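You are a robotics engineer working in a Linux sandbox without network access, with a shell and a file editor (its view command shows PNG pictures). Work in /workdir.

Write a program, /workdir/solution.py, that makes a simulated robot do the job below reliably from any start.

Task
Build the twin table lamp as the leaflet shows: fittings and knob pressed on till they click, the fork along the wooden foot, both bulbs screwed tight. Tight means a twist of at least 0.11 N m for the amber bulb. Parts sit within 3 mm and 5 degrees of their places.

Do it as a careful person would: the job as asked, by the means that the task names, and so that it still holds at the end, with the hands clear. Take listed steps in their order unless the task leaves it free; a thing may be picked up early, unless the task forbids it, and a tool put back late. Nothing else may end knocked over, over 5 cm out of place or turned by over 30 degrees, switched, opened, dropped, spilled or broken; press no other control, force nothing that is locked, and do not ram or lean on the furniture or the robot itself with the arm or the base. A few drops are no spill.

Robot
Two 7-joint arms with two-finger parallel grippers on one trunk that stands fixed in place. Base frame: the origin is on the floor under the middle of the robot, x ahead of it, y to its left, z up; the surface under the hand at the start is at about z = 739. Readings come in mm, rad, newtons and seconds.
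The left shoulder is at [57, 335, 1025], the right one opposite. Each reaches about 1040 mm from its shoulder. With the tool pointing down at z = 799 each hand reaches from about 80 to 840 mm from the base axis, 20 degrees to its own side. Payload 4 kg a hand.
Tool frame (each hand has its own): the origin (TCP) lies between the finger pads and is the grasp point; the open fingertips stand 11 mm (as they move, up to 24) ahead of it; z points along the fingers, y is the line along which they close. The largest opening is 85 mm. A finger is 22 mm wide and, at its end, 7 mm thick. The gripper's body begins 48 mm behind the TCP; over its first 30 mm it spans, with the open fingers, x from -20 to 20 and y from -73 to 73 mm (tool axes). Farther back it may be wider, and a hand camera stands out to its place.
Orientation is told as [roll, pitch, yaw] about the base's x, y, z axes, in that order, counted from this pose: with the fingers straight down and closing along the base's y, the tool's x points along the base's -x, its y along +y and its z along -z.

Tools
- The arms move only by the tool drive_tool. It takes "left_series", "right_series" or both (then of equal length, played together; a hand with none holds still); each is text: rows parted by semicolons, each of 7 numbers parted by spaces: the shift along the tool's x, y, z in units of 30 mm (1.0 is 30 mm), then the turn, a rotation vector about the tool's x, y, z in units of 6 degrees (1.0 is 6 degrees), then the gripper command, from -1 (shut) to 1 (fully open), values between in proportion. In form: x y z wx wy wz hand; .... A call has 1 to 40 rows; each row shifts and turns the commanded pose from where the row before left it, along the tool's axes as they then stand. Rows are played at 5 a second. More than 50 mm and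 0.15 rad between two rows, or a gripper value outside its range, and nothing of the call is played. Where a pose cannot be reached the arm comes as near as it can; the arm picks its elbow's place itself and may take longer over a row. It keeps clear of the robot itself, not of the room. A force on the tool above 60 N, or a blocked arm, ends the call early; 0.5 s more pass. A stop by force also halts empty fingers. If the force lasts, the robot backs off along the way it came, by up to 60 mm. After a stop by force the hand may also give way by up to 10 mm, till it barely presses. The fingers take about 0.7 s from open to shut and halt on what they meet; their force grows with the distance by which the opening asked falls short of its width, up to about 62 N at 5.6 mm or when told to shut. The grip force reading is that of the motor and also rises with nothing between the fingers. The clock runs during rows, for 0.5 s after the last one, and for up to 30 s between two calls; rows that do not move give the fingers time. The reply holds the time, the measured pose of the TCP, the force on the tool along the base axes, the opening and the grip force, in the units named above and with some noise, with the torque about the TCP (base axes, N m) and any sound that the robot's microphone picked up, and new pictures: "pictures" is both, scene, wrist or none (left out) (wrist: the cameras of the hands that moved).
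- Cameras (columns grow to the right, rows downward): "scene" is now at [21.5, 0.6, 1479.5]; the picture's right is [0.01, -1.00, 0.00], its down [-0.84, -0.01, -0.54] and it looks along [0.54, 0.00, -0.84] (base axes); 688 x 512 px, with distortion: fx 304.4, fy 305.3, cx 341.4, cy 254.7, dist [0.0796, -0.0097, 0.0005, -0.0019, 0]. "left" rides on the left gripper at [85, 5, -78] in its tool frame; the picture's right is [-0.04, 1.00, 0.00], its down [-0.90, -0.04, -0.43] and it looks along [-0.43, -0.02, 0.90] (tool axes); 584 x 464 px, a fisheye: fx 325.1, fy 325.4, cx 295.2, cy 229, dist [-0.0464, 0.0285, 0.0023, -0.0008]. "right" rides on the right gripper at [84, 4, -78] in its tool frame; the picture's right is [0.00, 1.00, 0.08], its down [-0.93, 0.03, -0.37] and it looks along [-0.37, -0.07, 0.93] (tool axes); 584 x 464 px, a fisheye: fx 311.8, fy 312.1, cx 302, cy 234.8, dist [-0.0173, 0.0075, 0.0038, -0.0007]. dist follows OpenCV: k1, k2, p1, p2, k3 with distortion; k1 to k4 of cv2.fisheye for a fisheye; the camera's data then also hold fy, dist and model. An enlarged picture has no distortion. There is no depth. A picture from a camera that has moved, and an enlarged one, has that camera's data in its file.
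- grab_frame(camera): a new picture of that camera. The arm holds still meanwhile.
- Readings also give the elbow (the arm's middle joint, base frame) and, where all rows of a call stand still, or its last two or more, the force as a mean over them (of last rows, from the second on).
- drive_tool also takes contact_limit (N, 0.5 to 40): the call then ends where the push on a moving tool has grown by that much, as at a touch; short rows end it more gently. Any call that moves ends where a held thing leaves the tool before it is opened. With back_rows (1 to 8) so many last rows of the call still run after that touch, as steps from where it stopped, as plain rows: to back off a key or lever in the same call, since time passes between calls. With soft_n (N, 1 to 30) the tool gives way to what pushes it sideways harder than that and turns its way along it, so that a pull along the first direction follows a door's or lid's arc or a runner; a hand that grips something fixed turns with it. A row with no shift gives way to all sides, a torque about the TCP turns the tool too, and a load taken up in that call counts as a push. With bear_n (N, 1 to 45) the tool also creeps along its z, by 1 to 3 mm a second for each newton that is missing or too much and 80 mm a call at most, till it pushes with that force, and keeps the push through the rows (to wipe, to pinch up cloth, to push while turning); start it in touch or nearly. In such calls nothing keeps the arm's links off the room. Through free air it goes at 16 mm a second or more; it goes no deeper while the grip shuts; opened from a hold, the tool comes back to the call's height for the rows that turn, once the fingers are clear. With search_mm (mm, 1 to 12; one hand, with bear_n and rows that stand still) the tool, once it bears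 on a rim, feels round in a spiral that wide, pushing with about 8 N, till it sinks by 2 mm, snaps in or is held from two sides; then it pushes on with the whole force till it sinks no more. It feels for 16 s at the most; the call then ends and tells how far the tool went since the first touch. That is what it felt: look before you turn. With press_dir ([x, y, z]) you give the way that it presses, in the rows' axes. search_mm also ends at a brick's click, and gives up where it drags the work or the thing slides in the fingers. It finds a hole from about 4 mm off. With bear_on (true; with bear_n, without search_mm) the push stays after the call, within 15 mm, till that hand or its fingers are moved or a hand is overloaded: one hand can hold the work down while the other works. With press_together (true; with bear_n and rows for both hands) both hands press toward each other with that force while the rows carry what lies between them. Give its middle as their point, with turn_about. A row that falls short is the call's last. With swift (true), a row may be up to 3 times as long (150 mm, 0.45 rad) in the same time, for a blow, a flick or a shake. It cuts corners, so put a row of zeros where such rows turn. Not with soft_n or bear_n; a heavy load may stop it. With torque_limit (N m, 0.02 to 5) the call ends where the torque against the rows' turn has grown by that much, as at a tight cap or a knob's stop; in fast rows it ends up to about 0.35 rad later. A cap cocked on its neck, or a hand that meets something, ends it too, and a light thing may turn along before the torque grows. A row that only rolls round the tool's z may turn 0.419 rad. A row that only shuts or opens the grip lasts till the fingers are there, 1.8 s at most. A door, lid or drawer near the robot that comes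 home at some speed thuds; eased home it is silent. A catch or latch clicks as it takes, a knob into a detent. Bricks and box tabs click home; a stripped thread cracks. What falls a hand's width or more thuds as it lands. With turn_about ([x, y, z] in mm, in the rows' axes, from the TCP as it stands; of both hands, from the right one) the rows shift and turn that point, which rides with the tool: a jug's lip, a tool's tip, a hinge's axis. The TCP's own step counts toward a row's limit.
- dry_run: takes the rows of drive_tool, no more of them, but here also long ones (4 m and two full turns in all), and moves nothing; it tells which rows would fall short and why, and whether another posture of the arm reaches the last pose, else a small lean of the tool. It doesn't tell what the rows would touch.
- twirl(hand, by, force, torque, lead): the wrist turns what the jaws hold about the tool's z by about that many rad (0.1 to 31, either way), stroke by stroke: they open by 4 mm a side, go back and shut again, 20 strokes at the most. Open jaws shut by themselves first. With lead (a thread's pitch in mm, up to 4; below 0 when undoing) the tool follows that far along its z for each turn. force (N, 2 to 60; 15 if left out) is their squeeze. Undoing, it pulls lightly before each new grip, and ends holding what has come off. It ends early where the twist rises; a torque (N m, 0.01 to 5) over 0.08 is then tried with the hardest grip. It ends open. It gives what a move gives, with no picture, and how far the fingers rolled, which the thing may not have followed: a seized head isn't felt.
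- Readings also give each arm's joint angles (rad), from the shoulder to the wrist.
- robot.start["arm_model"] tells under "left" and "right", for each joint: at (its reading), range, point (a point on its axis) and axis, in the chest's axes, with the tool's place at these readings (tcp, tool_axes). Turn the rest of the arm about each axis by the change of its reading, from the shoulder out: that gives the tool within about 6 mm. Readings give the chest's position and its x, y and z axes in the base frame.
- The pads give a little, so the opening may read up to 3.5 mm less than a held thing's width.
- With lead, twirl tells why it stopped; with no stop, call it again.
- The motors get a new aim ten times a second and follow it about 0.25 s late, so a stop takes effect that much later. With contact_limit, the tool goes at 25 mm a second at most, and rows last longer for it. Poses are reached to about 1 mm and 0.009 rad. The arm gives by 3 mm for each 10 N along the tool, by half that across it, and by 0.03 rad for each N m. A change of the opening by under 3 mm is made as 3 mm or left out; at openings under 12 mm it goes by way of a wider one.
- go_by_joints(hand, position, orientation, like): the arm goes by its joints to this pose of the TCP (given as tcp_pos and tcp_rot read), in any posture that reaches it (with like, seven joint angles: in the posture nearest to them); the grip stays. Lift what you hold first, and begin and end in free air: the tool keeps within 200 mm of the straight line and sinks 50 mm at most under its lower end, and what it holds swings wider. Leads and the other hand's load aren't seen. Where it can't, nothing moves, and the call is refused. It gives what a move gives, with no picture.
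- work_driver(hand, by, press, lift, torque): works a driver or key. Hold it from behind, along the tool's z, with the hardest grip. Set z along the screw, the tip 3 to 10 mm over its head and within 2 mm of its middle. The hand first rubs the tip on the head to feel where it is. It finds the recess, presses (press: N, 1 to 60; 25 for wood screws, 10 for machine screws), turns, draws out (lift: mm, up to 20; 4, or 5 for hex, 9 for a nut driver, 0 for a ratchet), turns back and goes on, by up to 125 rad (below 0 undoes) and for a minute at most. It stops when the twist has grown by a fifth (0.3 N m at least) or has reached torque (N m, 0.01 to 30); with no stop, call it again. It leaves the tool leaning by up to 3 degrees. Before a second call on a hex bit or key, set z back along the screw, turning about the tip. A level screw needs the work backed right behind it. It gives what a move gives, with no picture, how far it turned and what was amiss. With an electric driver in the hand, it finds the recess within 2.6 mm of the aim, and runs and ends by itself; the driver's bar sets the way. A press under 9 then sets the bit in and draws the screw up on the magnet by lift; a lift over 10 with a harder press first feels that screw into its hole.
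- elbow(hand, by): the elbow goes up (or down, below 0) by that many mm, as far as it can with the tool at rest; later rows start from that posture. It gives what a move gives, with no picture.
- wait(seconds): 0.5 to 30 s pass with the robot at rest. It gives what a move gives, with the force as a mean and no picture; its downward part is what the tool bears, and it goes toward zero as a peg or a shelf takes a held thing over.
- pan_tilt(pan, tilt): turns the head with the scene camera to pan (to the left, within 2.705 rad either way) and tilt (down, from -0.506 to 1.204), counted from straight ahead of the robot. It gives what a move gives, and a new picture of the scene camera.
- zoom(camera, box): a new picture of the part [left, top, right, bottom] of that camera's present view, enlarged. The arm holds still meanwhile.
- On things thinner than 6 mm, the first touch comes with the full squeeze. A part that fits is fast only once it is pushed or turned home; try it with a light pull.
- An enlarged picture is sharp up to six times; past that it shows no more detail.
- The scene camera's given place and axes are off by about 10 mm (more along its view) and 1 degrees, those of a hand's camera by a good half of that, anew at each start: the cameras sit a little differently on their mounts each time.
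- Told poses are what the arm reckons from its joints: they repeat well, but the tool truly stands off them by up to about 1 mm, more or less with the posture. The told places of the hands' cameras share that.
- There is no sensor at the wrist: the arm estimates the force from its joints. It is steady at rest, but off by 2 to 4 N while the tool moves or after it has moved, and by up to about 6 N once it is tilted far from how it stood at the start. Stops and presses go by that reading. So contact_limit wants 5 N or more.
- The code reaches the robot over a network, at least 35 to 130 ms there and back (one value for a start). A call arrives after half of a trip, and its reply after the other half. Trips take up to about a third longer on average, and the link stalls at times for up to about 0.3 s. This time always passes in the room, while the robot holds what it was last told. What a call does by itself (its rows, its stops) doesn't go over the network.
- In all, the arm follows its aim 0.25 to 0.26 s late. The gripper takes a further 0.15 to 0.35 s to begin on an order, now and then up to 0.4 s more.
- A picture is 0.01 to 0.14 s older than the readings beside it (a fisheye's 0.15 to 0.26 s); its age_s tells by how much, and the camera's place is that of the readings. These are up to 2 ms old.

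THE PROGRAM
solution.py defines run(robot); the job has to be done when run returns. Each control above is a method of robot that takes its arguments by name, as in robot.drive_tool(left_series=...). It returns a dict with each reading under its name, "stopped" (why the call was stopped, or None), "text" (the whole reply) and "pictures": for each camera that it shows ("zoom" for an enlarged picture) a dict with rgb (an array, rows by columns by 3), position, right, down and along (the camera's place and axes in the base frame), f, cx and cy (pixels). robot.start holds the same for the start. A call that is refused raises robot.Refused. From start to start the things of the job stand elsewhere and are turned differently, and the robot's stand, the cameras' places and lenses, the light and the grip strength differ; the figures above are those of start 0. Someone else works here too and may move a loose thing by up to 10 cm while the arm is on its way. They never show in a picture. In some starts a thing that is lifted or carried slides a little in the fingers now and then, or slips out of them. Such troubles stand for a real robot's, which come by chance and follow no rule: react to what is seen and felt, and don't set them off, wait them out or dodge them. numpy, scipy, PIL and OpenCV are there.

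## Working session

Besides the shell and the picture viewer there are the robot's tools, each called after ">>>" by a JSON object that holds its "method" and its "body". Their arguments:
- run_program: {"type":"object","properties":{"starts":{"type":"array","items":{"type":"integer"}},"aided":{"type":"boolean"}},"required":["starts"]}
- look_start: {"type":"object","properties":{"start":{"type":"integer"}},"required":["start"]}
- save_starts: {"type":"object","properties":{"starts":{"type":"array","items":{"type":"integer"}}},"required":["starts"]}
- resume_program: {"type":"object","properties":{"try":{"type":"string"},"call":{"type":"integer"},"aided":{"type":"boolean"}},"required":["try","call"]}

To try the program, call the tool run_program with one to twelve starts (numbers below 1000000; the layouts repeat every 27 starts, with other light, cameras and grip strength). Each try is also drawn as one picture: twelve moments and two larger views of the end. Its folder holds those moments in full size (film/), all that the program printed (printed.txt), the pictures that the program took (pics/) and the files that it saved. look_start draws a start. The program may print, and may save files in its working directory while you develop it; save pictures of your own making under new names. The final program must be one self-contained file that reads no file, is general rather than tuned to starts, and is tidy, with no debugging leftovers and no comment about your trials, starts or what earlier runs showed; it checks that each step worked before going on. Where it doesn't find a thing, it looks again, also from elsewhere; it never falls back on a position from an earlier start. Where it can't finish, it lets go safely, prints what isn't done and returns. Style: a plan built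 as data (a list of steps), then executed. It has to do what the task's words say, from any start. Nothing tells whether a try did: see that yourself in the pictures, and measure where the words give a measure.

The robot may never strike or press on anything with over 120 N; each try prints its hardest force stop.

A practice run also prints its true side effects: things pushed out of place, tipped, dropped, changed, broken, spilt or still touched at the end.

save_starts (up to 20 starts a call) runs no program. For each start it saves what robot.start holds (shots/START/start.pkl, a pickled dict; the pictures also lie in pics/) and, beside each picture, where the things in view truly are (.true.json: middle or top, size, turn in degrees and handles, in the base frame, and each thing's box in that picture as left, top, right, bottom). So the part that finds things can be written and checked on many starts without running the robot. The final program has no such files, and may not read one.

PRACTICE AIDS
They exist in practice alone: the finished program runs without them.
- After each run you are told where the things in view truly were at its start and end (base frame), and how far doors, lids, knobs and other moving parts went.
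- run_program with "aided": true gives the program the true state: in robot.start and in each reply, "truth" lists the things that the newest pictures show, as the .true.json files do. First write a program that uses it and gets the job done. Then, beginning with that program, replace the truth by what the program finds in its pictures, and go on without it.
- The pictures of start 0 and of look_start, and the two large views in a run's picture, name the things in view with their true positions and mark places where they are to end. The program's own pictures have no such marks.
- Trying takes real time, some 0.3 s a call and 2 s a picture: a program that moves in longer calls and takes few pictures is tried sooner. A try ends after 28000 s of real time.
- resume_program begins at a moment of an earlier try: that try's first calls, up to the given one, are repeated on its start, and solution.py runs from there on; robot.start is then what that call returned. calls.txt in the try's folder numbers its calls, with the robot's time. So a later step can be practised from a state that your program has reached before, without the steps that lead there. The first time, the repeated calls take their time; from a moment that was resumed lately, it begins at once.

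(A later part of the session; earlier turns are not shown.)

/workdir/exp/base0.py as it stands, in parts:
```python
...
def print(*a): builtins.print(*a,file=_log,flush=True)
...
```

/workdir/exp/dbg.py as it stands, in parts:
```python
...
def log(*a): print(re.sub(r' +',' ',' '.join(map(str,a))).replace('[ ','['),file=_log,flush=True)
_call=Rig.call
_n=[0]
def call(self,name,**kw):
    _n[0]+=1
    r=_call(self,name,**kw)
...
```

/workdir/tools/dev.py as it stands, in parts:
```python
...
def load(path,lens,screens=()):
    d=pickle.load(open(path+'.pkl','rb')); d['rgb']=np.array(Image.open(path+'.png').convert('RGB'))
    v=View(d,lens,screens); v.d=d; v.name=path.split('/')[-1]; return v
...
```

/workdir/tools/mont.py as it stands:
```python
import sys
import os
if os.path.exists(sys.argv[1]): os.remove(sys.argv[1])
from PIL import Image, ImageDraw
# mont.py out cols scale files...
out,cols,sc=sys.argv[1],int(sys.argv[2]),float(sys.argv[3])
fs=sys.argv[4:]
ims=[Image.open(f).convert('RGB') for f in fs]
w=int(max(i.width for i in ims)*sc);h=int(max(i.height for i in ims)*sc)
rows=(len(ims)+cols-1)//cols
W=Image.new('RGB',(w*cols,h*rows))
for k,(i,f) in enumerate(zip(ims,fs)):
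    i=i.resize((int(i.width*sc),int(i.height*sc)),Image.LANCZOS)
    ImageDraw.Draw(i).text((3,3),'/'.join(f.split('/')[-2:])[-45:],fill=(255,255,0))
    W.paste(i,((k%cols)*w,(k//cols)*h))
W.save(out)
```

>>> {"method": "run_program", "body": {"starts": [27,28,29,30,33,36]}}

```text
start 27: the program ran to its end; ended at 945 s after 394 calls; force stops 0; side effects: none; picture: runs/019_start27/film.png
truly, at the start (base frame, mm): wooden lamp foot middle [354.0, 72.0, 766.0], turned 49.0 degrees; drilled pipe shade middle [580.0, 73.0, 772.0], turned -175.0 degrees; drilled pipe shade middle [591.0, 199.0, 772.0], turned 179.0 degrees; black dimmer knob middle [698.0, -43.0, 748.0], turned 87.0 degrees; white stem pipe middle [512.0, 232.0, 777.0], turned -114.0 degrees; grey pipe fork middle [742.0, 101.0, 790.0], turned -73.0 degrees; red end cap middle [654.0, 145.0, 749.0], turned -53.0 degrees; black lamp holder middle [741.0, -167.0, 762.0], turned -96.0 degrees; amber bulb middle [608.0, -259.0, 753.0], turned -73.0 degrees; black lamp holder middle [495.0, -150.0, 762.0], turned 48.0 degrees; amber bulb middle [717.0, -97.0, 753.0], turned -153.0 degrees; opal bulb middle [637.0, 282.0, 770.0], turned -141.0 degrees; white cable gland middle [605.0, 323.0, 759.0], turned -141.0 degrees; blue gland nut middle [574.0, 361.0, 763.0], turned -141.0 degrees; drilled parts block middle [605.0, 323.0, 750.0], turned -141.0 degrees; grey wall plate middle [723.0, 358.0, 788.0], turned -61.0 degrees
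truly, at the end (base frame, mm): wooden lamp foot middle [353.0, 72.0, 766.0], turned 51.0 degrees; drilled pipe shade middle [382.0, 123.0, 930.0], turned -162.0 degrees; drilled pipe shade middle [307.0, 34.0, 930.0], turned 149.0 degrees; black dimmer knob middle [408.0, 97.0, 781.0], turned 148.0 degrees; white stem pipe middle [344.0, 79.0, 812.0], turned -143.0 degrees; grey pipe fork middle [344.0, 79.0, 862.0], turned -129.0 degrees; red end cap middle [344.0, 79.0, 887.0], turned -22.0 degrees; black lamp holder middle [381.0, 124.0, 904.0], turned -79.0 degrees; amber bulb middle [381.0, 123.0, 939.0], turned -104.0 degrees; black lamp holder middle [307.0, 34.0, 904.0], turned -58.0 degrees; amber bulb middle [308.0, 34.0, 939.0], turned -128.0 degrees; cream lamp holder middle [576.0, 474.0, 758.0], turned -47.0 degrees; slim shade jar middle [706.0, 531.0, 789.0], turned -74.0 degrees; blue gland nut middle [574.0, 361.0, 763.0], turned -141.0 degrees; silver reflector cone middle [641.0, 432.0, 756.0], turned 40.0 degrees; white cable gland middle [605.0, 323.0, 759.0], turned -141.0 degrees
The lamp is built.

start 28: the program ran to its end; ended at 1401 s after 641 calls; force stops 0; side effects: none; picture: runs/019_start28/film.png
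truly, at the start (base frame, mm): wooden lamp foot middle [523.0, -19.0, 770.0], turned 10.0 degrees; drilled pipe shade middle [609.0, 164.0, 776.0], turned -119.0 degrees; drilled pipe shade middle [767.0, 223.0, 776.0], turned -137.0 degrees; black dimmer knob middle [616.0, 241.0, 751.0], turned 19.0 degrees; white stem pipe middle [627.0, 109.0, 781.0], turned -62.0 degrees; grey pipe fork middle [703.0, 24.0, 788.0], turned -67.0 degrees; red end cap middle [802.0, 51.0, 752.0], turned 50.0 degrees; black lamp holder middle [503.0, -253.0, 765.0], turned 154.0 degrees; amber bulb middle [710.0, -351.0, 756.0], turned -74.0 degrees; black lamp holder middle [499.0, -131.0, 765.0], turned 50.0 degrees; amber bulb middle [750.0, -224.0, 756.0], turned -120.0 degrees; four-hole block middle [622.0, -216.0, 752.0], turned -96.0 degrees; blue gland nut middle [611.0, 303.0, 766.0], turned -96.0 degrees; white cable gland middle [660.0, 298.0, 762.0], turned -96.0 degrees; opal bulb middle [713.0, 292.0, 774.0], turned -96.0 degrees; drilled parts block middle [660.0, 298.0, 754.0], turned -96.0 degrees
truly, at the end (base frame, mm): wooden lamp foot middle [523.0, -19.0, 770.0], turned 10.0 degrees; drilled pipe shade middle [580.0, 2.0, 938.0], turned -133.0 degrees; drilled pipe shade middle [462.0, -17.0, 938.0], turned 164.0 degrees; black dimmer knob middle [582.0, -36.0, 785.0], turned 75.0 degrees; white stem pipe middle [521.0, -8.0, 817.0], turned -31.0 degrees; grey pipe fork middle [521.0, -8.0, 869.0], turned -171.0 degrees; red end cap middle [521.0, -8.0, 894.0], turned 51.0 degrees; black lamp holder middle [462.0, -17.0, 911.0], turned 174.0 degrees; amber bulb middle [580.0, 2.0, 947.0], turned 52.0 degrees; black lamp holder middle [580.0, 2.0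, 911.0], turned 55.0 degrees; amber bulb middle [462.0, -17.0, 947.0], turned -116.0 degrees; cream lamp holder middle [680.0, 377.0, 761.0], turned -48.0 degrees; blue gland nut middle [611.0, 303.0, 766.0], turned -96.0 degrees; slim shade jar middle [789.0, 440.0, 785.0], turned -62.0 degrees; white cable gland middle [660.0, 298.0, 762.0], turned -96.0 degrees; drilled parts block middle [660.0, 298.0, 754.0], turned -96.0 degrees
stem: the fingers did not meet the stem
cap: the fingers did not meet the cap
cap: the fingers did not meet the cap
second bulb: the second holder is not where it was
The lamp is built.

start 29: the program ran to its end; ended at 1260 s after 598 calls; force stops 0; side effects: none; picture: runs/019_start29/film.png
truly, at the start (base frame, mm): wooden lamp foot middle [598.0, 7.0, 761.0], turned -87.0 degrees; drilled pipe shade middle [753.0, 242.0, 767.0], turned -80.0 degrees; drilled pipe shade middle [565.0, 219.0, 767.0], turned 50.0 degrees; black dimmer knob middle [519.0, -300.0, 743.0], turned 56.0 degrees; white stem pipe middle [479.0, 116.0, 772.0], turned -108.0 degrees; grey pipe fork middle [777.0, 58.0, 785.0], turned -149.0 degrees; red end cap middle [625.0, 208.0, 744.0], turned 3.0 degrees; black lamp holder middle [472.0, -27.0, 757.0], turned -61.0 degrees; amber bulb middle [778.0, -237.0, 748.0], turned 170.0 degrees; black lamp holder middle [528.0, -166.0, 757.0], turned 7.0 degrees; amber bulb middle [680.0, 66.0, 748.0], turned 118.0 degrees; opal bulb middle [612.0, 291.0, 765.0], turned -118.0 degrees; blue gland nut middle [523.0, 339.0, 758.0], turned -118.0 degrees; white cable gland middle [566.0, 316.0, 754.0], turned -118.0 degrees; drilled parts block middle [566.0, 316.0, 745.0], turned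 -118.0 degrees; four-hole block middle [650.0, -234.0, 743.0], turned -92.0 degrees
truly, at the end (base frame, mm): wooden lamp foot middle [598.0, 7.0, 761.0], turned -87.0 degrees; drilled pipe shade middle [753.0, 242.0, 767.0], turned -80.0 degrees; drilled pipe shade middle [565.0, 219.0, 767.0], turned 50.0 degrees; black dimmer knob middle [574.0, -49.0, 775.0], turned 82.0 degrees; white stem pipe middle [609.0, 7.0, 807.0], turned -122.0 degrees; grey pipe fork middle [609.0, 7.0, 859.0], turned -90.0 degrees; red end cap middle [625.0, 208.0, 744.0], turned 3.0 degrees; black lamp holder middle [472.0, -27.0, 757.0], turned -61.0 degrees; amber bulb middle [778.0, -237.0, 748.0], turned 170.0 degrees; black lamp holder middle [528.0, -166.0, 757.0], turned 7.0 degrees; amber bulb middle [680.0, 66.0, 748.0], turned 118.0 degrees; cream lamp holder middle [561.0, 413.0, 753.0], turned -95.0 degrees; black lamp body middle [665.0, 716.0, 791.0], turned -53.0 degrees; blue gland nut middle [523.0, 339.0, 758.0], turned -118.0 degrees; slim shade jar middle [724.0, 454.0, 781.0], turned -147.0 degrees; silver reflector cone middle [658.0, 409.0, 751.0], turned 87.0 degrees
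stem: the fingers did not meet the stem
stem: the fingers did not meet the stem
fork: the fingers did not meet the fork
fork: the fingers did not meet the fork
fork: the fingers did not meet the fork
fork: the fingers did not meet the fork
fork: the fingers did not meet the fork
fork: the fingers did not meet the fork
Not done: press_on fork, press_on cap, press_on first holder, press_on second holder, screw_in first bulb, screw_in second bulb, set_on first shade, set_on second shade, straighten fork

start 30: the program ran to its end; ended at 909 s after 428 calls; force stops 0; side effects: none; picture: runs/019_start30/film.png
truly, at the start (base frame, mm): wooden lamp foot middle [585.0, 85.0, 765.0], turned -80.0 degrees; drilled pipe shade middle [653.0, 304.0, 771.0], turned -18.0 degrees; drilled pipe shade middle [724.0, 315.0, 771.0], turned -71.0 degrees; black dimmer knob middle [676.0, 147.0, 747.0], turned -117.0 degrees; white stem pipe middle [572.0, 244.0, 776.0], turned -86.0 degrees; grey pipe fork middle [757.0, 121.0, 789.0], turned -72.0 degrees; red end cap middle [715.0, -185.0, 748.0], turned 36.0 degrees; black lamp holder middle [364.0, -122.0, 761.0], turned -87.0 degrees; amber bulb middle [741.0, -84.0, 752.0], turned -152.0 degrees; black lamp holder middle [438.0, -18.0, 761.0], turned -50.0 degrees; amber bulb middle [516.0, -185.0, 752.0], turned -56.0 degrees; opal bulb middle [595.0, 400.0, 769.0], turned -104.0 degrees; white cable gland middle [544.0, 412.0, 758.0], turned -104.0 degrees; blue gland nut middle [496.0, 424.0, 762.0], turned -104.0 degrees; drilled parts block middle [544.0, 412.0, 750.0], turned -104.0 degrees; peg block middle [757.0, 121.0, 757.0], turned -92.0 degrees
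truly, at the end (base frame, mm): wooden lamp foot middle [585.0, 85.0, 765.0], turned -80.0 degrees; drilled pipe shade middle [653.0, 304.0, 771.0], turned -18.0 degrees; drilled pipe shade middle [724.0, 315.0, 771.0], turned -71.0 degrees; black dimmer knob middle [568.0, 26.0, 780.0], turned -132.0 degrees; white stem pipe middle [596.0, 87.0, 812.0], turned -101.0 degrees; grey pipe fork middle [596.0, 86.0, 864.0], turned -80.0 degrees; red end cap middle [715.0, -185.0, 748.0], turned 36.0 degrees; black lamp holder middle [364.0, -122.0, 761.0], turned -87.0 degrees; amber bulb middle [741.0, -84.0, 752.0], turned -152.0 degrees; black lamp holder middle [438.0, -18.0, 761.0], turned -50.0 degrees; amber bulb middle [516.0, -185.0, 752.0], turned -56.0 degrees; cream lamp holder middle [513.0, 509.0, 757.0], turned -97.0 degrees; blue gland nut middle [496.0, 424.0, 762.0], turned -104.0 degrees; silver reflector cone middle [584.0, 499.0, 753.0], turned 133.0 degrees; white cable gland middle [544.0, 412.0, 758.0], turned -104.0 degrees; opal bulb middle [595.0, 400.0, 769.0], turned -104.0 degrees
fork: the stem is not where it was
fork: the stem is not where it was
fork: the stem is not where it was
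fork: the stem is not where it was
fork: the stem is not where it was
fork: the stem is not where it was
Not done: press_on fork, press_on cap, press_on first holder, press_on second holder, screw_in first bulb, screw_in second bulb, set_on first shade, set_on second shade, straighten fork

start 33: the program ran to its end; ended at 938 s after 435 calls; force stops 0; side effects: none; picture: runs/019_start33/film.png
truly, at the start (base frame, mm): wooden lamp foot middle [597.0, 17.0, 767.0], turned -91.0 degrees; drilled pipe shade middle [660.0, 168.0, 773.0], turned 96.0 degrees; drilled pipe shade middle [763.0, 199.0, 773.0], turned 47.0 degrees; black dimmer knob middle [734.0, -77.0, 749.0], turned 139.0 degrees; white stem pipe middle [467.0, 147.0, 778.0], turned -131.0 degrees; grey pipe fork middle [745.0, 79.0, 785.0], turned 151.0 degrees; red end cap middle [630.0, 276.0, 750.0], turned -141.0 degrees; black lamp holder middle [456.0, 64.0, 763.0], turned 180.0 degrees; amber bulb middle [411.0, -11.0, 754.0], turned 162.0 degrees; black lamp holder middle [601.0, -280.0, 763.0], turned -39.0 degrees; amber bulb middle [741.0, -241.0, 754.0], turned 6.0 degrees; four-hole block middle [591.0, -174.0, 750.0], turned -92.0 degrees; blue gland nut middle [530.0, 289.0, 764.0], turned -60.0 degrees; white cable gland middle [572.0, 314.0, 760.0], turned -60.0 degrees; drilled parts block middle [572.0, 314.0, 752.0], turned -60.0 degrees; opal bulb middle [616.0, 340.0, 771.0], turned -60.0 degrees
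truly, at the end (base frame, mm): wooden lamp foot middle [598.0, 19.0, 767.0], turned -91.0 degrees; drilled pipe shade middle [660.0, 168.0, 773.0], turned 96.0 degrees; drilled pipe shade middle [763.0, 199.0, 773.0], turned 47.0 degrees; black dimmer knob middle [571.0, -35.0, 782.0], turned 155.0 degrees; white stem pipe middle [609.0, 19.0, 814.0], turned -115.0 degrees; grey pipe fork middle [745.0, 79.0, 785.0], turned 151.0 degrees; red end cap middle [630.0, 276.0, 750.0], turned -141.0 degrees; black lamp holder middle [456.0, 64.0, 763.0], turned 180.0 degrees; amber bulb middle [411.0, -11.0, 754.0], turned 162.0 degrees; black lamp holder middle [601.0, -280.0, 763.0], turned -39.0 degrees; amber bulb middle [741.0, -241.0, 754.0], turned 6.0 degrees; cream lamp holder middle [570.0, 402.0, 759.0], turned -119.0 degrees; silver reflector cone middle [637.0, 418.0, 757.0], turned 101.0 degrees; opal bulb middle [616.0, 340.0, 771.0], turned -60.0 degrees; slim shade jar middle [756.0, 499.0, 786.0], turned -140.0 degrees; white cable gland middle [572.0, 314.0, 760.0], turned -60.0 degrees
stem: the fingers did not meet the stem
stem: the fingers did not meet the stem
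stem: the fingers did not meet the stem
stem: the fingers did not meet the stem
stem: the fingers did not meet the stem
stem: the fingers did not meet the stem
Not done: press_on stem, press_on fork, press_on cap, press_on first holder, press_on second holder, screw_in first bulb, screw_in second bulb, set_on first shade, set_on second shade, straighten fork

start 36: the program ran to its end; ended at 954 s after 460 calls; force stops 0; side effects: none; picture: runs/019_start36/film.png
truly, at the start (base frame, mm): wooden lamp foot middle [565.0, 57.0, 767.0], turned -175.0 degrees; drilled pipe shade middle [611.0, 296.0, 773.0], turned -39.0 degrees; drilled pipe shade middle [728.0, 161.0, 773.0], turned 149.0 degrees; black dimmer knob middle [698.0, 15.0, 749.0], turned -74.0 degrees; white stem pipe middle [650.0, 144.0, 778.0], turned -95.0 degrees; grey pipe fork middle [805.0, 44.0, 791.0], turned -86.0 degrees; red end cap middle [701.0, 267.0, 750.0], turned 171.0 degrees; black lamp holder middle [525.0, -89.0, 763.0], turned 170.0 degrees; amber bulb middle [685.0, -69.0, 754.0], turned -82.0 degrees; black lamp holder middle [592.0, -179.0, 763.0], turned -132.0 degrees; amber bulb middle [703.0, -232.0, 754.0], turned 180.0 degrees; four-hole block middle [692.0, -153.0, 750.0], turned -91.0 degrees; blue gland nut middle [580.0, 371.0, 764.0], turned -90.0 degrees; white cable gland middle [630.0, 370.0, 760.0], turned -90.0 degrees; cream lamp holder middle [573.0, 443.0, 759.0], turned -108.0 degrees; drilled parts block middle [630.0, 370.0, 751.0], turned -90.0 degrees
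truly, at the end (base frame, mm): wooden lamp foot middle [565.0, 57.0, 767.0], turned -175.0 degrees; drilled pipe shade middle [611.0, 296.0, 773.0], turned -39.0 degrees; drilled pipe shade middle [728.0, 161.0, 773.0], turned 149.0 degrees; black dimmer knob middle [508.0, 78.0, 782.0], turned -74.0 degrees; white stem pipe middle [566.0, 45.0, 813.0], turned -109.0 degrees; grey pipe fork middle [566.0, 45.0, 866.0], turned -175.0 degrees; red end cap middle [701.0, 267.0, 750.0], turned 171.0 degrees; black lamp holder middle [525.0, -89.0, 763.0], turned 170.0 degrees; amber bulb middle [685.0, -69.0, 754.0], turned -82.0 degrees; black lamp holder middle [592.0, -179.0, 763.0], turned -132.0 degrees; amber bulb middle [703.0, -232.0, 754.0], turned 180.0 degrees; cream lamp holder middle [573.0, 443.0, 759.0], turned -108.0 degrees; blue gland nut middle [580.0, 371.0, 764.0], turned -90.0 degrees; white cable gland middle [630.0, 370.0, 760.0], turned -90.0 degrees; silver reflector cone middle [692.0, 460.0, 756.0], turned 68.0 degrees; drilled parts block middle [630.0, 370.0, 751.0], turned -90.0 degrees
knob: the left arm stopped short: out of reach
fork: the stem is not where it was
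fork: the stem is not where it was
fork: the stem is not where it was
fork: the fingers did not meet the fork
fork: the fingers did not meet the fork
fork: the fingers did not meet the fork
Not done: press_on fork, press_on cap, press_on first holder, press_on second holder, screw_in first bulb, screw_in second bulb, set_on first shade, set_on second shade, straighten fork
```

```bash
cd /workdir; cat > tools/f.sh <<'EOF'
grep -v 'dry_run\|^found' $1/log.txt | grep -v '^ #[0-9]* [lr] t [^a-z]*gap [^a-z]*$' | sed 's/ J \[[^]]*\]//'
EOF
tail -qn1 runs/019_start*/log.txt; sh tools/f.sh runs/019_start33 | sed -n '1,75p' | cut -c1-200
```

```text
END cpu 96 rss 417
END cpu 181 rss 496
END cpu 239 rss 509
END cpu 175 rss 494
END cpu 185 rss 484
END cpu 157 rss 504
STEP press_on knob call 2 cpu 0
bench [597.9 16.2 740.4] 0.93
fit fit foot [52, 48] d [0.3 0.4 0. ] rot [0. 0. -0.1] m 0.80
fit update knob [54, 42] d [1.5 1.6 -0.8] rot [0.5 1.6 -0. ] m 0.02
way 146 right cost 1.9 width 26 lean 8 8 [733.7 -78.9 769.4] [569.5 -37.8 802.2]
fit sight knob [63] d [-0.3 1. -0. ] rot [0. 0. 0.] m 0.83
fit sight knob [65] d [0.2 -0.2 -0. ] rot [0. 0. 0.] m 0.83
 #66 r {'contact_limit': 8} t 159.7 [733.3 -77.7 769.6] F [-1.1 0. 0.3] gap 38.1 
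fit sight_load knob [69] d [0.2 0.8 0.7] rot [0. 0.4 -0. ] m 0.79
fit sight_load knob [72] d [-0.1 -0.5 0.4] rot [0. 0.1 -0. ] m 0.82
fit sight_seat foot [73] d [-0.5 -0.8 -0.1] rot [0. 0. 0.] m 0.69
fit sight_load knob [75] d [-0.6 0.1 -0. ] rot [-0. -0. 0.] m 0.83
fit sight_seat foot [73, 76] d [-0.4 -0.8 -0.3] rot [0. 0. 0.] m 0.73
togo 14.4 side [-0.7 0.5]
 #79 r {'contact_limit': 6} t 176.1 [569.4 -37.9 803.5] F [-0.4 0.2 0.2] gap 25.8 
togo 0.2 side [0.3 0.3]
 #80 r {'bear_n': 14} t 177.9 [569.8 -37.8 803.3] F [-4.1 -2.4 14.1] gap 25.8 
 #81 r {'bear_n': 22} t 179.7 [569.8 -37.8 803.3] F [-6.7 -4.3 22. ] gap 25.8 
 #82 r {'bear_n': 1} t 181.6 [569.2 -37.8 803.5] F [0.3 0.2 0.9] gap 25.8 
togo 0.2 side [0.1 -0. ]
fit check_seat knob [85] d [-0.2 -0. -0.1] rot [0.3 -0.3 0. ] m 0.90
fit sight_seat foot [89] d [-0.2 -1.3 -0.1] rot [0. 0. 0.] m 0.76
fit check_seat knob [90] d [-0.4 0.5 0.4] rot [0.3 -0.4 0. ] m 0.88
 #92 r {'contact_limit': 8} t 199.8 [571.9 -37.7 815.5] F [-1.2 0.1 0.2] gap 0.0 stopped in row 15 (right hand): TOUCH 
 #93 r {'bear_n': 25} t 201.6 [572. -37.8 815.1] F [-8.4 -4.8 25.6] gap 0.0 
 #94 r {'bear_n': 35} t 203.4 [572.1 -37.9 814. ] F [-10.9 -7.1 35.5] gap 0.0 ['heard: snap']
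 #95 r {'bear_n': 1} t 205.2 [572.1 -37.8 814.2] F [-0.5 0.3 0. ] gap 0.0 
STEP press_on stem call 96 cpu 45
way 895 left cost 0.3 width 18 lean 0 0 [467.5 147.7 816.4] [609.4 16.4 850.8]
fit sight stem [100] d [0.3 -1.9 0. ] rot [0. 0. 0.] m 0.83
fit sight stem [102] d [0. -0.3 0. ] rot [0. 0. 0.] m 0.75
 #103 l {'contact_limit': 8} t 226.0 [467.8 146.1 816.5] F [-1.3 -1.4 1.1] gap 30.3 
fit sight_load stem [106] d [-0.3 0.1 0.1] rot [0.2 -0. 0. ] m 0.60
fit sight_load stem [109] d [-0.2 -0. -0.1] rot [0. -0.2 0. ] m 0.61
fit sight_seat foot [110] d [0.3 -1.5 0.1] rot [0. 0. 0.] m 0.81
fit sight_load stem [112] d [0.1 0.1 0.2] rot [0.1 -0.1 0. ] m 0.68
fit sight_seat foot [110, 113] d [0.2 -1.3 0.6] rot [0. 0. 0.] m 0.82
togo 22.3 side [-0.3 -0.3]
 #115 l {'contact_limit': 6} t 240.6 [610.2 16.4 867.2] F [0.5 -0.8 1.5] gap 18.4 stopped in row 6 (left hand): TOUCH 
togo 15.5 side [-0.1 -0.1]
 #116 l {'bear_n': 14} t 242.4 [610.1 16.2 851.8] F [-2.4 0.8 6. ] gap 18.4 
 #117 l {'bear_n': 22} t 244.2 [610.1 16.1 851.7] F [-7.4 4.3 22.7] gap 18.4 
 #118 l {'bear_n': 1} t 246.0 [610.1 16.3 851.9] F [-0.8 -0.1 0. ] gap 18.4 
togo 0.2 side [-0.1 0. ]
fit check_seat stem [121] d [2.3 -1.1 3.7] rot [-0.1 -0.2 -0. ] m 0.82
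fit sight_seat foot [125] d [0.8 -1. 0.1] rot [0. 0. 0.] m 0.75
fit check_seat stem [126] d [1.1 -1. 3.9] rot [0.1 0.1 0. ] m 0.88
 #128 l {'contact_limit': 8} t 264.1 [610.8 14.4 874.6] F [-1.4 1.5 7.5] gap 0.0 
TROUBLE the fingers did not meet the stem
fit fit foot [160, 179] d [0.3 -0.5 0. ] rot [0. 0. -0.] m 0.67
fit update stem [160, 179] d [-0.6 -0.3 0.8] rot [-0.1 0.4 0. ] m 0.90
fit sight_seat foot [187] d [0.2 -0.1 0.1] rot [0. 0. 0.] m 0.76
fit check_seat stem [188] d [1. -1.1 4.2] rot [0. -0.1 0. ] m 0.81
 #190 l {'contact_limit': 8} t 402.4 [609.6 15.7 874.4] F [-1.5 -0.8 3.8] gap 0.0 
TROUBLE the fingers did not meet the stem
fit fit foot [237, 241] d [0.5 -0.2 0. ] rot [0. 0. -0.2] m 0.59
fit update stem [237, 241] d [-1.8 -0.9 -0.2] rot [0.9 1.1 0. ] m 0.78
fit sight_seat foot [245] d [-0.4 0.1 0.1] rot [0. 0. 0.] m 0.75
fit check_seat stem [246] d [1. -1.1 4.2] rot [-0.1 -0.2 0. ] m 0.87
 #248 l {'contact_limit': 8} t 529.5 [610. 15.1 874.2] F [-0.6 -0.1 6.6] gap 0.0 
TROUBLE the fingers did not meet the stem
fit fit foot [301, 286] d [-1.4 1.1 0. ] rot [0. 0. 0.3] m 0.67
fit update stem [301, 286] d [-1.3 0.3 1.3] rot [0.4 1.2 -0. ] m 0.85
fit sight_seat foot [307] d [0.9 -0.4 0.1] rot [0. 0. 0.] m 0.76
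fit check_seat stem [308] d [0.5 -0.9 3.9] rot [0.1 0.1 0. ] m 0.87
 #310 l {'contact_limit': 8} t 666.5 [610.5 16.5 874.3] F [-0.8 -0.4 8.1] gap 0.0 
TROUBLE the fingers did not meet the stem
fit fit foot [342, 361] d [0.4 -0.3 0. ] rot [0. 0. 0.1] m 0.68
fit update stem [342, 361] d [-0.8 -0.1 0.5] rot [-0.2 0.7 0. ] m 0.89
fit sight_seat foot [369] d [0.1 -0.3 0.1] rot [0. 0. 0.] m 0.77
fit check_seat stem [370] d [1.2 -0.9 4.1] rot [0. -0. 0.] m 0.86
 #372 l {'contact_limit': 8} t 802.1 [609.9 15.7 874.3] F [-0.5 -0.5 8.3] gap 0.0 
TROUBLE the fingers did not meet the stem
fit fit foot [404, 423] d [0.1 0.4 0. ] rot [0. 0. 0.] m 0.69
fit update stem [404, 423] d [-0.9 -0.1 1. ] rot [-0.1 0.6 0. ] m 0.88
```

```bash
cd /workdir && grep -h -B3 'TROUBLE the stem is not' runs/019_start30/log.txt runs/019_start36/log.txt | grep sight_seat; grep -h 'sight_seat stem' runs/019_start2[789]/log.txt | head -12; grep -B4 'TROUBLE the left arm' runs/019_start36/log.txt | cut -c1-300; grep -B6 'TROUBLE the second holder' runs/019_start28/log.txt | cut -c1-250; grep -h 'go_by_joints' runs/019_start*/log.txt | cut -c1-300 | head
```

```text
fit sight_seat stem [138] d [0.8 -0.8 0. ] rot [0. 0. 0.] m 0.00
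fit sight_seat stem [197] d [0.6 -1.1 0. ] rot [0. 0. 0.] m 0.00
fit sight_seat stem [250] d [0.3 -0.3 0. ] rot [0. 0. 0.] m 0.00
fit sight_seat stem [309] d [0.8 -0.9 0. ] rot [0. 0. 0.] m 0.00
fit sight_seat stem [368] d [0.7 -1.3 0. ] rot [0. 0. 0.] m 0.00
fit sight_seat stem [427] d [0.9 -0.9 0. ] rot [0. 0. 0.] m 0.00
fit sight_seat stem [159] d [1.8 -2.3 0. ] rot [0. 0. 0.] m 0.00
fit sight_seat stem [218] d [2.2 -0.6 0. ] rot [0. 0. 0.] m 0.00
fit sight_seat stem [269] d [3.7 -0.5 -0. ] rot [0. 0. 0.] m 0.00
fit sight_seat stem [130] d [0.6 -0.3 0. ] rot [0. 0. 0.] m 0.94
fit sight_seat stem [130, 133] d [0.6 -0.3 0. ] rot [0. 0. 0.] m 0.93
fit sight_seat stem [209] d [-0.2 0.4 0. ] rot [0. 0. 0.] m 0.76
fit sight_seat stem [209, 212] d [0.2 -0.1 -0. ] rot [0. 0. 0.] m 0.65
fit sight_seat stem [265] d [0.2 -0.3 0. ] rot [0. 0. 0.] m 0.83
fit sight_seat stem [265, 268] d [0.2 -0.3 0. ] rot [0. 0. 0.] m 0.81
fit sight_seat stem [282] d [1.3 1.1 -0. ] rot [0. 0. 0.] m 0.65
fit sight_seat stem [345] d [-0.7 2.7 0. ] rot [0. 0. 0.] m 0.82
fit sight_seat stem [404] d [1.1 4.2 -0. ] rot [0. 0. 0.] m 0.73
fit sight_seat stem [467] d [0. 3. 0.] rot [0. 0. 0.] m 0.72
fit sight_seat stem [530] d [0.1 1.7 0. ] rot [0. 0. 0.] m 0.80
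fit sight_seat stem [593] d [0.1 3.1 0. ] rot [0. 0. 0.] m 0.77
 #4 l t 14.0 [440.1 319.4 1039.3] F [-0.7 -0.6 1. ] gap 85.2 J [2.2 -0.2 2.1 1.8 0.2 1.2 -0.2] 
 #6 l t 15.9 [569.6 329.9 1038.7] F [1.6 1.9 2.1] gap 85.2 J [2.4 -0.3 2.2 1.7 0.4 0.8 -0.3] 
 #8 l t 18.0 [720.4 319.9 1038.8] F [0.8 -0.1 1.8] gap 85.2 J [2.7 -0.6 2.3 1.3 0.6 1. -0.4] 
 #10 l t 20.9 [719.5 89.3 1038.4] F [1.5 0.7 1.5] gap 85.2 J [3.1 -1. 1.6 1. 1.5 1.5 -1. ] ['left hand out of reach, approached as far as the arm can: row 8 (row 8: joint 1 at its end (1 is at the shoulder); short by 9.0 mm and 0.0 rad)']
TROUBLE the left arm stopped short: out of reach
fit sight_load bulb [497] d [1.5 -0.8 -3.6] rot [-0. 4.6 -0. ] m 0.61
 #498 dry_run r every row is in reach
 #499 r t 1047.6 [437. 10. 992.5] F [-3. 0.8 -2.3] gap 35.4 J [0.3 0.9 0.2 1.5 -1.2 1.8 -0.4] 
fit sight_load bulb [500] d [0.2 -0.2 -0. ] rot [-0. 0.1 0. ] m 0.52
fit sight_load bulb [500] d [0.3 -0.2 -0.2] rot [-0. 0.3 0. ] m 0.53
fit sight_seat holder [501] d [-0.7 -1.5 -0.1] rot [0. 0. 0.] m 0.37
TROUBLE the second holder is not where it was
 #12 go_by_joints l {'hand': 'left', 'position': [466.9, 559.3, 1020.5], 'orientation': [-0.005, 0.005, -3.133], 'like': [-0.5, 0.4, 0, 1.4, 0, 1.3, 0]} t 32.1 [466.9 559.4 1020.5] F [0.4 -0.3 1. ] gap 85.2 J [-0.7 0.4 -0.3 1.4 0.1 1.3 0.4] 
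```

```bash
cd /workdir && head -4 runs/019_start36/log.txt | cut -c1-200; python - <<'EOF'
import pickle
for k in range(12):
    s=pickle.load(open(f'shots/{k}/start.pkl','rb'));print(k,s['left_joint angles'],s['right_joint angles'])
EOF
python tools/mont.py /tmp/m.png 4 0.65 runs/019_start30/v138.png runs/019_start36/v159.png runs/019_start29/v345.png runs/019_start28/v501.png;  sh tools/f.sh runs/019_start30 | sed -n '/STEP press_on fork/,+22p' | cut -c1-160
```

```text
 #1 l t 1.4 [467.3 278. 1076.6] F [-0.3 0.3 0.8] gap 85.2 J [2.4 -0.7 1.5 1.5 0.7 1.7 1.9] 
 #2 r t 3.0 [529.5 -118.6 996.4] F [1.4 -0.4 0.4] gap 85.2 J [0.2 0.6 -0.4 1.3 0.2 1.3 1.9] 
STEP press_on knob call 2 cpu 0
 #3 r t 8.2 [469.8 -560.9 1019.7] F [0.6 -0.8 -0.9] gap 85.2 J [-0.4 0.4 0.2 1.4 -0.1 1.3 0.6] 
0 [-0.539, 0.52, -1.155, 1.48, 0.476, 1.449, 2.517] [0.115, 0.606, -0.6, 1.227, 0.333, 1.403, 2.457]
1 [0.094, 0.363, -0.588, 1.417, 0.201, 1.421, 2.459] [-0.494, 0.522, -1.15, 1.414, 0.475, 1.504, 2.508]
2 [-0.412, 0.569, -0.754, 1.414, 0.391, 1.311, 2.779] [-0.117, 0.583, -0.768, 1.433, 0.41, 1.29, 2.459]
3 [-0.192, 0.494, -0.742, 1.45, 0.337, 1.326, 2.569] [0.096, 0.358, -0.588, 1.386, 0.197, 1.456, 2.464]
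4 [-0.017, 0.515, -0.599, 1.354, 0.288, 1.358, 2.562] [-0.503, 0.559, -1.154, 1.506, 0.513, 1.41, 2.464]
5 [-0.361, 0.45, -0.85, 1.511, 0.342, 1.335, 2.618] [-0.534, 0.583, -1.192, 1.546, 0.548, 1.386, 2.436]
6 [-0.637, 0.396, -1.084, 1.482, 0.351, 1.47, 2.691] [-0.012, 0.372, -0.709, 1.468, 0.243, 1.391, 2.435]
7 [-0.154, 0.319, -0.429, 1.55, 0.136, 1.304, 2.85] [-0.031, 0.351, -0.686, 1.517, 0.225, 1.356, 2.47]
8 [-0.068, 0.243, -0.581, 1.546, 0.134, 1.393, 2.618] [0.031, 0.351, -0.635, 1.459, 0.209, 1.398, 2.468]
9 [-0.316, 0.356, -0.627, 1.621, 0.216, 1.236, 2.789] [-0.166, 0.253, -0.716, 1.487, 0.164, 1.463, 2.592]
10 [-0.335, 0.429, -0.836, 1.426, 0.318, 1.422, 2.637] [-0.023, 0.286, -0.59, 1.532, 0.161, 1.372, 2.562]
11 [-0.016, 0.284, -0.6, 1.457, 0.161, 1.45, 2.555] [-0.721, 0.483, -1.309, 1.449, 0.466, 1.559, 2.58]
STEP press_on fork call 109 cpu 48
way 128 left cost 4.1 width 19 lean 15 15 [753.4 121.8 830.5] [592.6 88.2 904.9]
fit sight fork [113] d [-0.4 0.5 -0. ] rot [-0. -0. -0.] m 0.78
fit sight fork [115] d [0.4 -0.1 0.5] rot [-0. -0. -0.] m 0.77
 #116 l {'contact_limit': 8} t 238.2 [752.8 122.2 831.6] F [1. -0.3 -0.7] gap 30.7 
fit sight_load fork [119] d [-1.3 0.6 -0.3] rot [-0.1 -0.1 -0.1] m 0.67
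fit sight_load fork [122] d [-0.1 -0.5 0.1] rot [-0. -0.1 -0.1] m 0.66
fit sight_seat stem [123] d [-0.1 -0.1 0. ] rot [0. 0. 0.] m 0.93
fit sight_load fork [125] d [0.2 0.2 0.1] rot [0. 0. -0.] m 0.69
fit sight_seat stem [123, 126] d [-0.1 -0.1 0. ] rot [0. 0. 0.] m 0.93
togo 23.6 side [-0.1 -0.4]
 #128 l {'contact_limit': 6} t 253.5 [593.4 87.7 906.2] F [0.9 1.1 3.9] gap 18.7 
togo 0.5 side [0.2 0.2]
 #129 l {'bear_n': 14} t 255.3 [593.6 87.7 906. ] F [-1. 2.6 14. ] gap 18.7 
 #130 l {'bear_n': 22} t 257.1 [593.8 87.7 906. ] F [-3.6 3.5 21.3] gap 18.7 
 #131 l {'bear_n': 1} t 259.0 [593.3 87.9 907.3] F [1.8 0.3 0.2] gap 18.7 
togo 1.6 side [-0.2 0.2]
fit check_seat fork [134] d [0.1 -0.3 0.4] rot [-0.1 0.2 0.2] m 0.83
fit sight_seat stem [138] d [0.8 -0.8 0. ] rot [0. 0. 0.] m 0.00
TROUBLE the stem is not where it was
fit fit foot [170, 191] d [0. 0.2 0. ] rot [0. 0. -0.1] m 0.75
fit follow ? [170, 191] d [0.3 -0.6 0. ] rot [0. 0. 0.1] m 0.86
fit update fork [170, 191] d [0.1 -0.8 0.5] rot [-0.1 0.1 0.3] m 0.85
```

View /tmp/m.png

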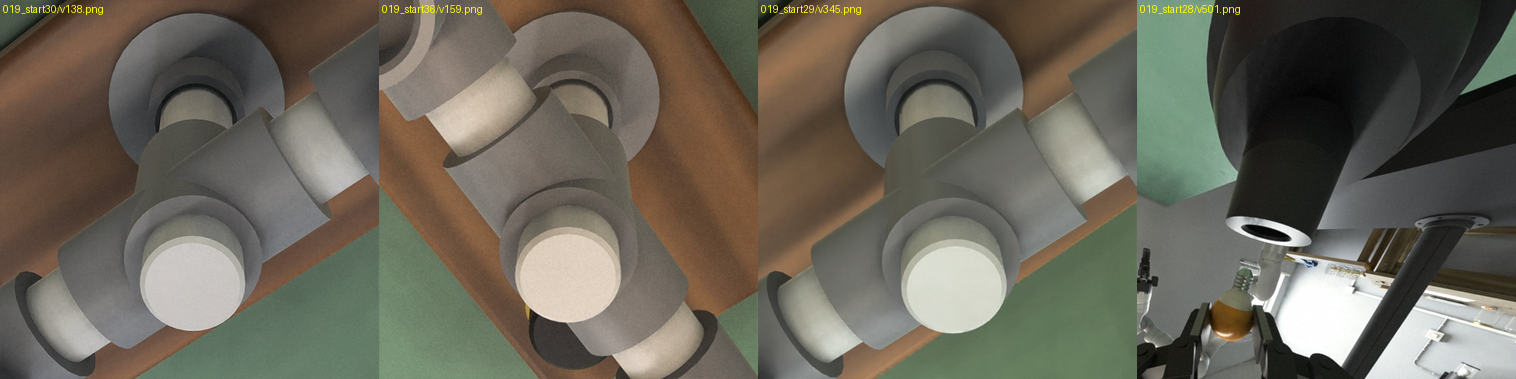

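```bash
cd /workdir && sh tools/f.sh runs/019_start27 | sed -n '/STEP screw_in first/,/STEP set_on first/p' | grep -v 'sight_load\|sight_seat' | cut -c1-260; sh tools/f.sh runs/019_start28 | sed -n '/STEP screw_in first/,$p' | grep 'STEP\|way\|twirl\|follow\|TROUBLE\|heard\|togo' | cut -c1-260; sh tools/f.sh runs/019_start27 | tail -5
```

```text
STEP screw_in first bulb call 215 cpu 61
way 340 right cost 4.5 width 34 lean 23 -48 [610.6 -244. 769.1] [392.3 115.2 959.3]
fit sight bulb [219] d [-1.6 -0.2 -0. ] rot [-0. -0. -2.5] m 0.68
fit sight bulb [221] d [-0. 0.4 0. ] rot [0. 0. -0.1] m 0.68
 #222 r {'contact_limit': 8} t 431.1 [610.6 -244.6 769.2] F [1.3 -0.6 -2.4] gap 45.6 
togo 18.8 side [0.2 -0.2]
 #235 r {'contact_limit': 6} t 449.8 [394.4 111.9 963.3] F [3.4 -1. -0.8] gap 32.8 stopped in row 8 (right hand): TOUCH 
togo 6.5 side [0.6 0. ]
fit check_seat bulb [238] d [-2.7 2.5 5.3] rot [0. 0.2 0. ] m 0.72
fit check_seat bulb [243] d [0.4 -1.7 4.4] rot [-0.1 0.1 -0. ] m 0.95
 #245 l {'contact_limit': 8} t 467.3 [384.7 122.1 964.7] F [-1.5 -0.9 0. ] gap 52.3 
 #246 twirl l {'hand': 'left', 'by': 15.5, 'force': 10, 'torque': 0.06, 'lead': 2.8} t 528.0 [383.9 123.4 960.8] F [-0.9 -0.8 -1.2] gap 48.8 the twist at the wrist rose to the torque asked for ['fingers rolled: 12.776', 'strokes: 6', 'stopped: the twist at the
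 #247 twirl l {'hand': 'left', 'by': 0.4, 'force': 10, 'torque': 0.16, 'lead': 2.8} t 534.1 [384.1 122.9 961.1] F [-0.4 -1.4 -0.2] gap 48.8 ['fingers rolled: 0.401', 'strokes: 1']
fit follow ? [252] d [0.3 -0.4 0. ] rot [0. 0. 0.3] m 0.77
fit follow ? [252] d [-0.8 -0.6 0. ] rot [0. 0. 0.5] m 0.79
fit sight holder [256] d [-1.3 -1.3 -0. ] rot [0. 0. 0.] m 0.67
fit sight holder [258] d [0.8 1.1 0.1] rot [0. 0. 0.] m 0.67
 #259 l {'contact_limit': 8} t 564.8 [393.3 133.1 927.8] F [0.6 2.6 -1.4] gap 37.4 
fit check_seat bulb [264] d [1. -1. -0.6] rot [-0.2 0.2 -0. ] m 0.95
 #266 r {'contact_limit': 8} t 576.3 [385.3 123.5 961.1] F [2. 0.2 -1.9] gap 52.3 
 #267 twirl r {'hand': 'right', 'by': 0.4, 'force': 10, 'torque': 0.16, 'lead': 2.8} t 590.0 [385.5 123. 962.3] F [1.3 1.3 -2.2] gap 48.8 the twist at the wrist rose to the torque asked for ['fingers rolled: 0.157', 'strokes: 2', 'stopped: the twist at the wri
fit follow ? [274] d [0.3 0.1 0. ] rot [0. 0. -0.1] m 0.79
fit follow ? [274] d [-0.9 -0.7 0. ] rot [0. 0. -0.] m 0.79
STEP screw_in second bulb call 274 cpu 70
way 93 right cost 11.9 width 34 lean 0 71 [725.1 -93.9 770.2] [315.5 22.8 954.5]
fit sight bulb [278] d [0.3 0.7 0. ] rot [0. 0. -1.6] m 0.88
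fit sight bulb [280] d [1.7 -2.9 0. ] rot [-0. 0. 5.7] m 0.86
 #281 r {'contact_limit': 8} t 627.9 [725. -93.7 770.8] F [2.8 -0.2 1.2] gap 46.4 
togo 18.7 side [0. -0.5]
 #294 r {'contact_limit': 6} t 647.2 [316.9 24.3 960.6] F [7.1 0.1 1.5] gap 33.9 stopped in row 8 (right hand): TOUCH 
togo 5.8 side [-0. 2.7]
fit check_seat bulb [297] d [-0.9 1.1 4.5] rot [0.3 0.1 0. ] m 0.93
fit check_seat bulb [302] d [-0.3 0.3 4.3] rot [0.1 0.1 0. ] m 0.94
 #304 r {'contact_limit': 8} t 668.0 [309.3 34.5 964.4] F [1.9 0.7 -0.3] gap 51.9 
 #305 twirl r {'hand': 'right', 'by': 15.5, 'force': 10, 'torque': 0.06, 'lead': 2.8} t 736.5 [308.7 34.7 960. ] F [2.3 1.2 -1.5] gap 48.4 the twist at the wrist rose to the torque asked for ['fingers rolled: 12.915', 'strokes: 7', 'stopped: the twist at the w
 #306 twirl r {'hand': 'right', 'by': 0.4, 'force': 10, 'torque': 0.16, 'lead': 2.8} t 743.0 [308.6 35. 960.1] F [2.8 1. -1.3] gap 48.4 ['fingers rolled: 0.401', 'strokes: 1']
fit follow ? [310] d [0.2 -0.3 0. ] rot [0. 0. 0.1] m 0.81
fit follow ? [310] d [-0.8 -0.7 0. ] rot [0. 0. 0.] m 0.79
fit sight holder [314] d [5.2 -1.9 -0.4] rot [0. 0. 0.] m 0.56
fit sight holder [316] d [-8.7 3.5 -0.3] rot [0. 0. 0.] m 0.70
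 #317 r {'contact_limit': 8} t 770.2 [317.4 29.3 926. ] F [2.8 -1.8 -2.4] gap 37.4 
fit check_seat bulb [322] d [-1. -0.3 -0.3] rot [-0.1 0.1 0. ] m 0.80
 #324 l {'contact_limit': 8} t 781.4 [308.6 34.1 959.4] F [-1.2 0.6 0.6] gap 52.3 
 #325 twirl l {'hand': 'left', 'by': 0.4, 'force': 10, 'torque': 0.16, 'lead': 2.8} t 794.9 [308.2 34.9 964.3] F [-1.6 0.8 0.7] gap 48.8 the twist at the wrist rose to the torque asked for ['fingers rolled: 0.017', 'strokes: 2', 'stopped: the twist at the wris
fit follow ? [332] d [-0.5 -1.5 0. ] rot [0. 0. 3.2] m 0.60
fit follow ? [332] d [-2.3 0.7 0. ] rot [0. 0. 1.2] m 0.78
STEP set_on first shade call 332 cpu 78
STEP screw_in first bulb call 451 cpu 142
way 275 right cost 3.9 width 35 lean 30 -41 [706.7 -334.3 771.7] [572.5 7.6 973.1]
togo 19.6 side [-0.1 -0.5]
togo 4.6 side [-1.1 -0.2]
 #482 twirl l {'hand': 'left', 'by': 15.5, 'force': 10, 'torque': 0.06, 'lead': 2.8} t 995.5 [579.7 1.8 967.7] F [0.9 -0.6 1.8] gap 50.7 the twist at the wrist rose to the torque asked for ['fingers rolled: 13.631', 'strokes: 7', 'stopped: the twist at the wri
 #483 twirl l {'hand': 'left', 'by': 0.4, 'force': 10, 'torque': 0.16, 'lead': 2.8} t 1007.9 [579.7 1.9 968. ] F [0.8 -0.6 2.2] gap 50.7 the twist at the wrist rose to the torque asked for ['fingers rolled: 0.035', 'strokes: 2', 'stopped: the twist at the wris
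fit follow ? [487] d [1.2 0.3 0. ] rot [0. 0. 0.4] m 0.58
fit follow ? [487] d [-1.2 -0.4 0. ] rot [0. 0. 0.] m 0.75
STEP screw_in second bulb call 487 cpu 148
way 72 right cost 9.7 width 35 lean 0 -71 [760.6 -218.9 773.7] [470.2 -28.6 968.2]
TROUBLE the second holder is not where it was
fit follow ? [538, 534] d [-0.8 -0.7 0. ] rot [0. 0. -0.3] m 0.54
way 326 right cost 4.4 width 35 lean 15 -56 [382.8 126.8 773.2] [470.6 -26. 971.6]
togo 19.8 side [-0.1 -0.1]
togo 2.3 side [-0.3 0.3]
 #587 twirl l {'hand': 'left', 'by': 15.5, 'force': 10, 'torque': 0.06, 'lead': 2.8} t 1285.7 [461.9 -16.6 969.7] F [-0.2 -0.6 2. ] gap 50.0 the twist at the wrist rose to the torque asked for ['fingers rolled: 13.701', 'strokes: 7', 'stopped: the twist at the
 #588 twirl l {'hand': 'left', 'by': 0.4, 'force': 10, 'torque': 0.16, 'lead': 2.8} t 1297.8 [461.7 -16.9 970.1] F [-0.8 0. 1.3] gap 50.7 the twist at the wrist rose to the torque asked for ['fingers rolled: 0.035', 'strokes: 2', 'stopped: the twist at the wri
fit follow ? [592] d [0.9 1.6 0. ] rot [0. 0. 0.4] m 0.59
fit follow ? [592] d [-0.5 0. 0. ] rot [0. 0. 0.3] m 0.76
STEP set_on first shade call 592 cpu 168
way 402 left cost 0.8 width 54 lean 8 8 [607.9 163.7 809.6] [578.6 2.8 976.7]
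togo 74.0 side [0.2 0.3]
togo -2.0 side [0.1 -0.4]
STEP set_on second shade call 615 cpu 175
way 114 left cost 1.4 width 54 lean 8 8 [765.8 222.3 809.6] [462.1 -15.4 978. ]
togo 75.1 side [-0.3 0.2]
togo -1.4 side [-0.2 -0.4]
STEP straighten fork call 637 cpu 178
fit follow ? [640] d [0.3 0.3 0. ] rot [0. 0. -0.2] m 0.51
fit follow ? [640] d [-1.8 -2.2 0. ] rot [0. 0. -0.5] m 0.72
 #387 r {'contact_limit': 8} t 928.9 [382.6 122.4 962.9] F [2.6 1.5 -0.2] gap 64.0 
 #389 r {'contact_limit': 25} t 932.5 [382.9 121.9 963.6] F [0.5 3. -0.2] gap 51.5 
fit follow ? [393] d [0.2 -0.3 0. ] rot [0. 0. -0.6] m 0.68
fit follow ? [393] d [-3.3 0.4 0. ] rot [0. 0. 0.] m 0.77
END cpu 96 rss 417
```

```bash
cd /workdir && sed -n '/ #317 /,/ #331 /p' runs/019_start27/log.txt | cut -c1-520; sed -n '/ #265 /,/ #270 /p' runs/019_start27/log.txt | cut -c1-520; grep -n '^32[3-6]\|^ *32[3-6]' runs/019_start27/calls.txt | cut -c1-150; ls runs/019_start27/film
```

```text
 #317 r {'contact_limit': 8} t 770.2 [317.4 29.3 926. ] F [2.8 -1.8 -2.4] gap 37.4 J [0.4 1. -0.1 1.4 -0.8 1.7 -0.6] 
 #318 r t 772.1 [317.6 29.6 925.9] F [3.7 -0.4 -2.2] gap 26.1 J [0.4 1. -0.1 1.4 -0.8 1.7 -0.6] 
 #319 dry_run l every row is in reach
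 #320 l t 776.1 [308.2 34.6 1022.2] F [0.5 0.5 -2. ] gap 52.3 J [0.2 0.3 -0.9 1.7 0.3 1.3 -0.3] 
fit sight_seat holder [321] d [2.6 -1.7 -0. ] rot [0. 0. 0.] m 0.53
fit check_seat bulb [322] d [-1. -0.3 -0.3] rot [-0.1 0.1 0. ] m 0.80
 #323 l t 778.2 [307.4 34.5 990.4] F [-0.4 -1.9 0.3] gap 52.3 J [0.2 0.4 -0.8 1.7 0.3 1.2 -0.4] 
 #324 l {'contact_limit': 8} t 781.4 [308.6 34.1 959.4] F [-1.2 0.6 0.6] gap 52.3 J [0.3 0.4 -0.8 1.8 0.3 1.1 -0.4] 
 #325 twirl l {'hand': 'left', 'by': 0.4, 'force': 10, 'torque': 0.16, 'lead': 2.8} t 794.9 [308.2 34.9 964.3] F [-1.6 0.8 0.7] gap 48.8 J [0.3 0.4 -0.8 1.8 0.3 1.1 -0.3] the twist at the wrist rose to the torque asked for ['fingers rolled: 0.017', 'strokes: 2', 'stopped: the twist at the wrist rose to the torque asked for']
 #326 l t 797.6 [308.1 34.6 1026.5] F [0.1 -1.4 -3.1] gap 52.6 J [0.2 0.3 -0.9 1.7 0.3 1.3 -0.2] 
 #327 l t 801.4 [468.3 561.3 1019.1] F [2.4 -1.3 0.2] gap 52.6 J [-0.7 0.4 -0.3 1.4 0.1 1.3 0.4] 
 #328 r t 803.3 [317.5 29.2 926.1] F [2.8 -1.8 -2.8] gap 37.4 J [0.4 1. -0.1 1.4 -0.8 1.7 -0.6] 
 #329 r t 806.1 [370.3 4.9 946.7] F [2.6 0.2 -2.5] gap 37.4 J [0.3 1. -0. 1.2 -0.8 1.9 -0.7] 
 #330 r t 810.2 [471.5 -560.6 1019.5] F [2.3 1.1 -1.4] gap 37.4 J [-0.4 0.4 0.2 1.4 -0.1 1.3 0.6] 
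 #331 r t 814.5 [322. 45.9 1051.3] F [2.8 -1.4 0.7] gap 84.6 J [0.5 0.1 -0.6 1.8 0.1 0.8 -0.1] 
 #265 r t 573.3 [385.4 123.5 990.7] F [2.4 0. -0.6] gap 52.3 J [0.9 0.6 -0.1 1.1 0.1 1.4 0. ] 
 #266 r {'contact_limit': 8} t 576.3 [385.3 123.5 961.1] F [2. 0.2 -1.9] gap 52.3 J [0.9 0.7 -0.1 1.2 0.1 1.3 0. ] 
 #267 twirl r {'hand': 'right', 'by': 0.4, 'force': 10, 'torque': 0.16, 'lead': 2.8} t 590.0 [385.5 123. 962.3] F [1.3 1.3 -2.2] gap 48.8 J [0.9 0.7 -0.1 1.2 0.1 1.3 -0.2] the twist at the wrist rose to the torque asked for ['fingers rolled: 0.157', 'strokes: 2', 'stopped: the twist at the wrist rose to the torque asked for']
 #268 r t 592.8 [385.3 124.2 1024.3] F [0.9 0.5 -0.2] gap 52.6 J [0.9 0.6 -0.1 1. 0.1 1.5 -0.2] 
 #269 r t 597.3 [472.6 -560.2 1020.2] F [2.3 0.5 -1.3] gap 52.6 J [-0.2 0.4 0.4 1.4 -0.2 1.3 0.7] 
 #270 l t 599.1 [392.8 133.1 927.7] F [-0.1 3. -2.1] gap 38.2 J [-0.3 1. -0.4 1.6 -0.6 1.5 -0.7] 
323:323 778.2 s drive_tool
324:324 781.4 s drive_tool
325:325 794.9 s twirl
326:326 797.6 s drive_tool
00_0s.png
01_29s.png
02_63s.png
03_92s.png
04_159s.png
05_200s.png
06_267s.png
07_336s.png
08_426s.png
09_590s.png
10_776s.png
11_945s.png
```

```bash
cd /workdir && python tools/mont.py /tmp/m.png 3 0.75 runs/019_start27/film/09_590s.png runs/019_start27/film/10_776s.png runs/019_start27/v321.png runs/019_start27/v314.png runs/019_start27/v316.png runs/019_start27/v332.png
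```

```text
(no output)
```

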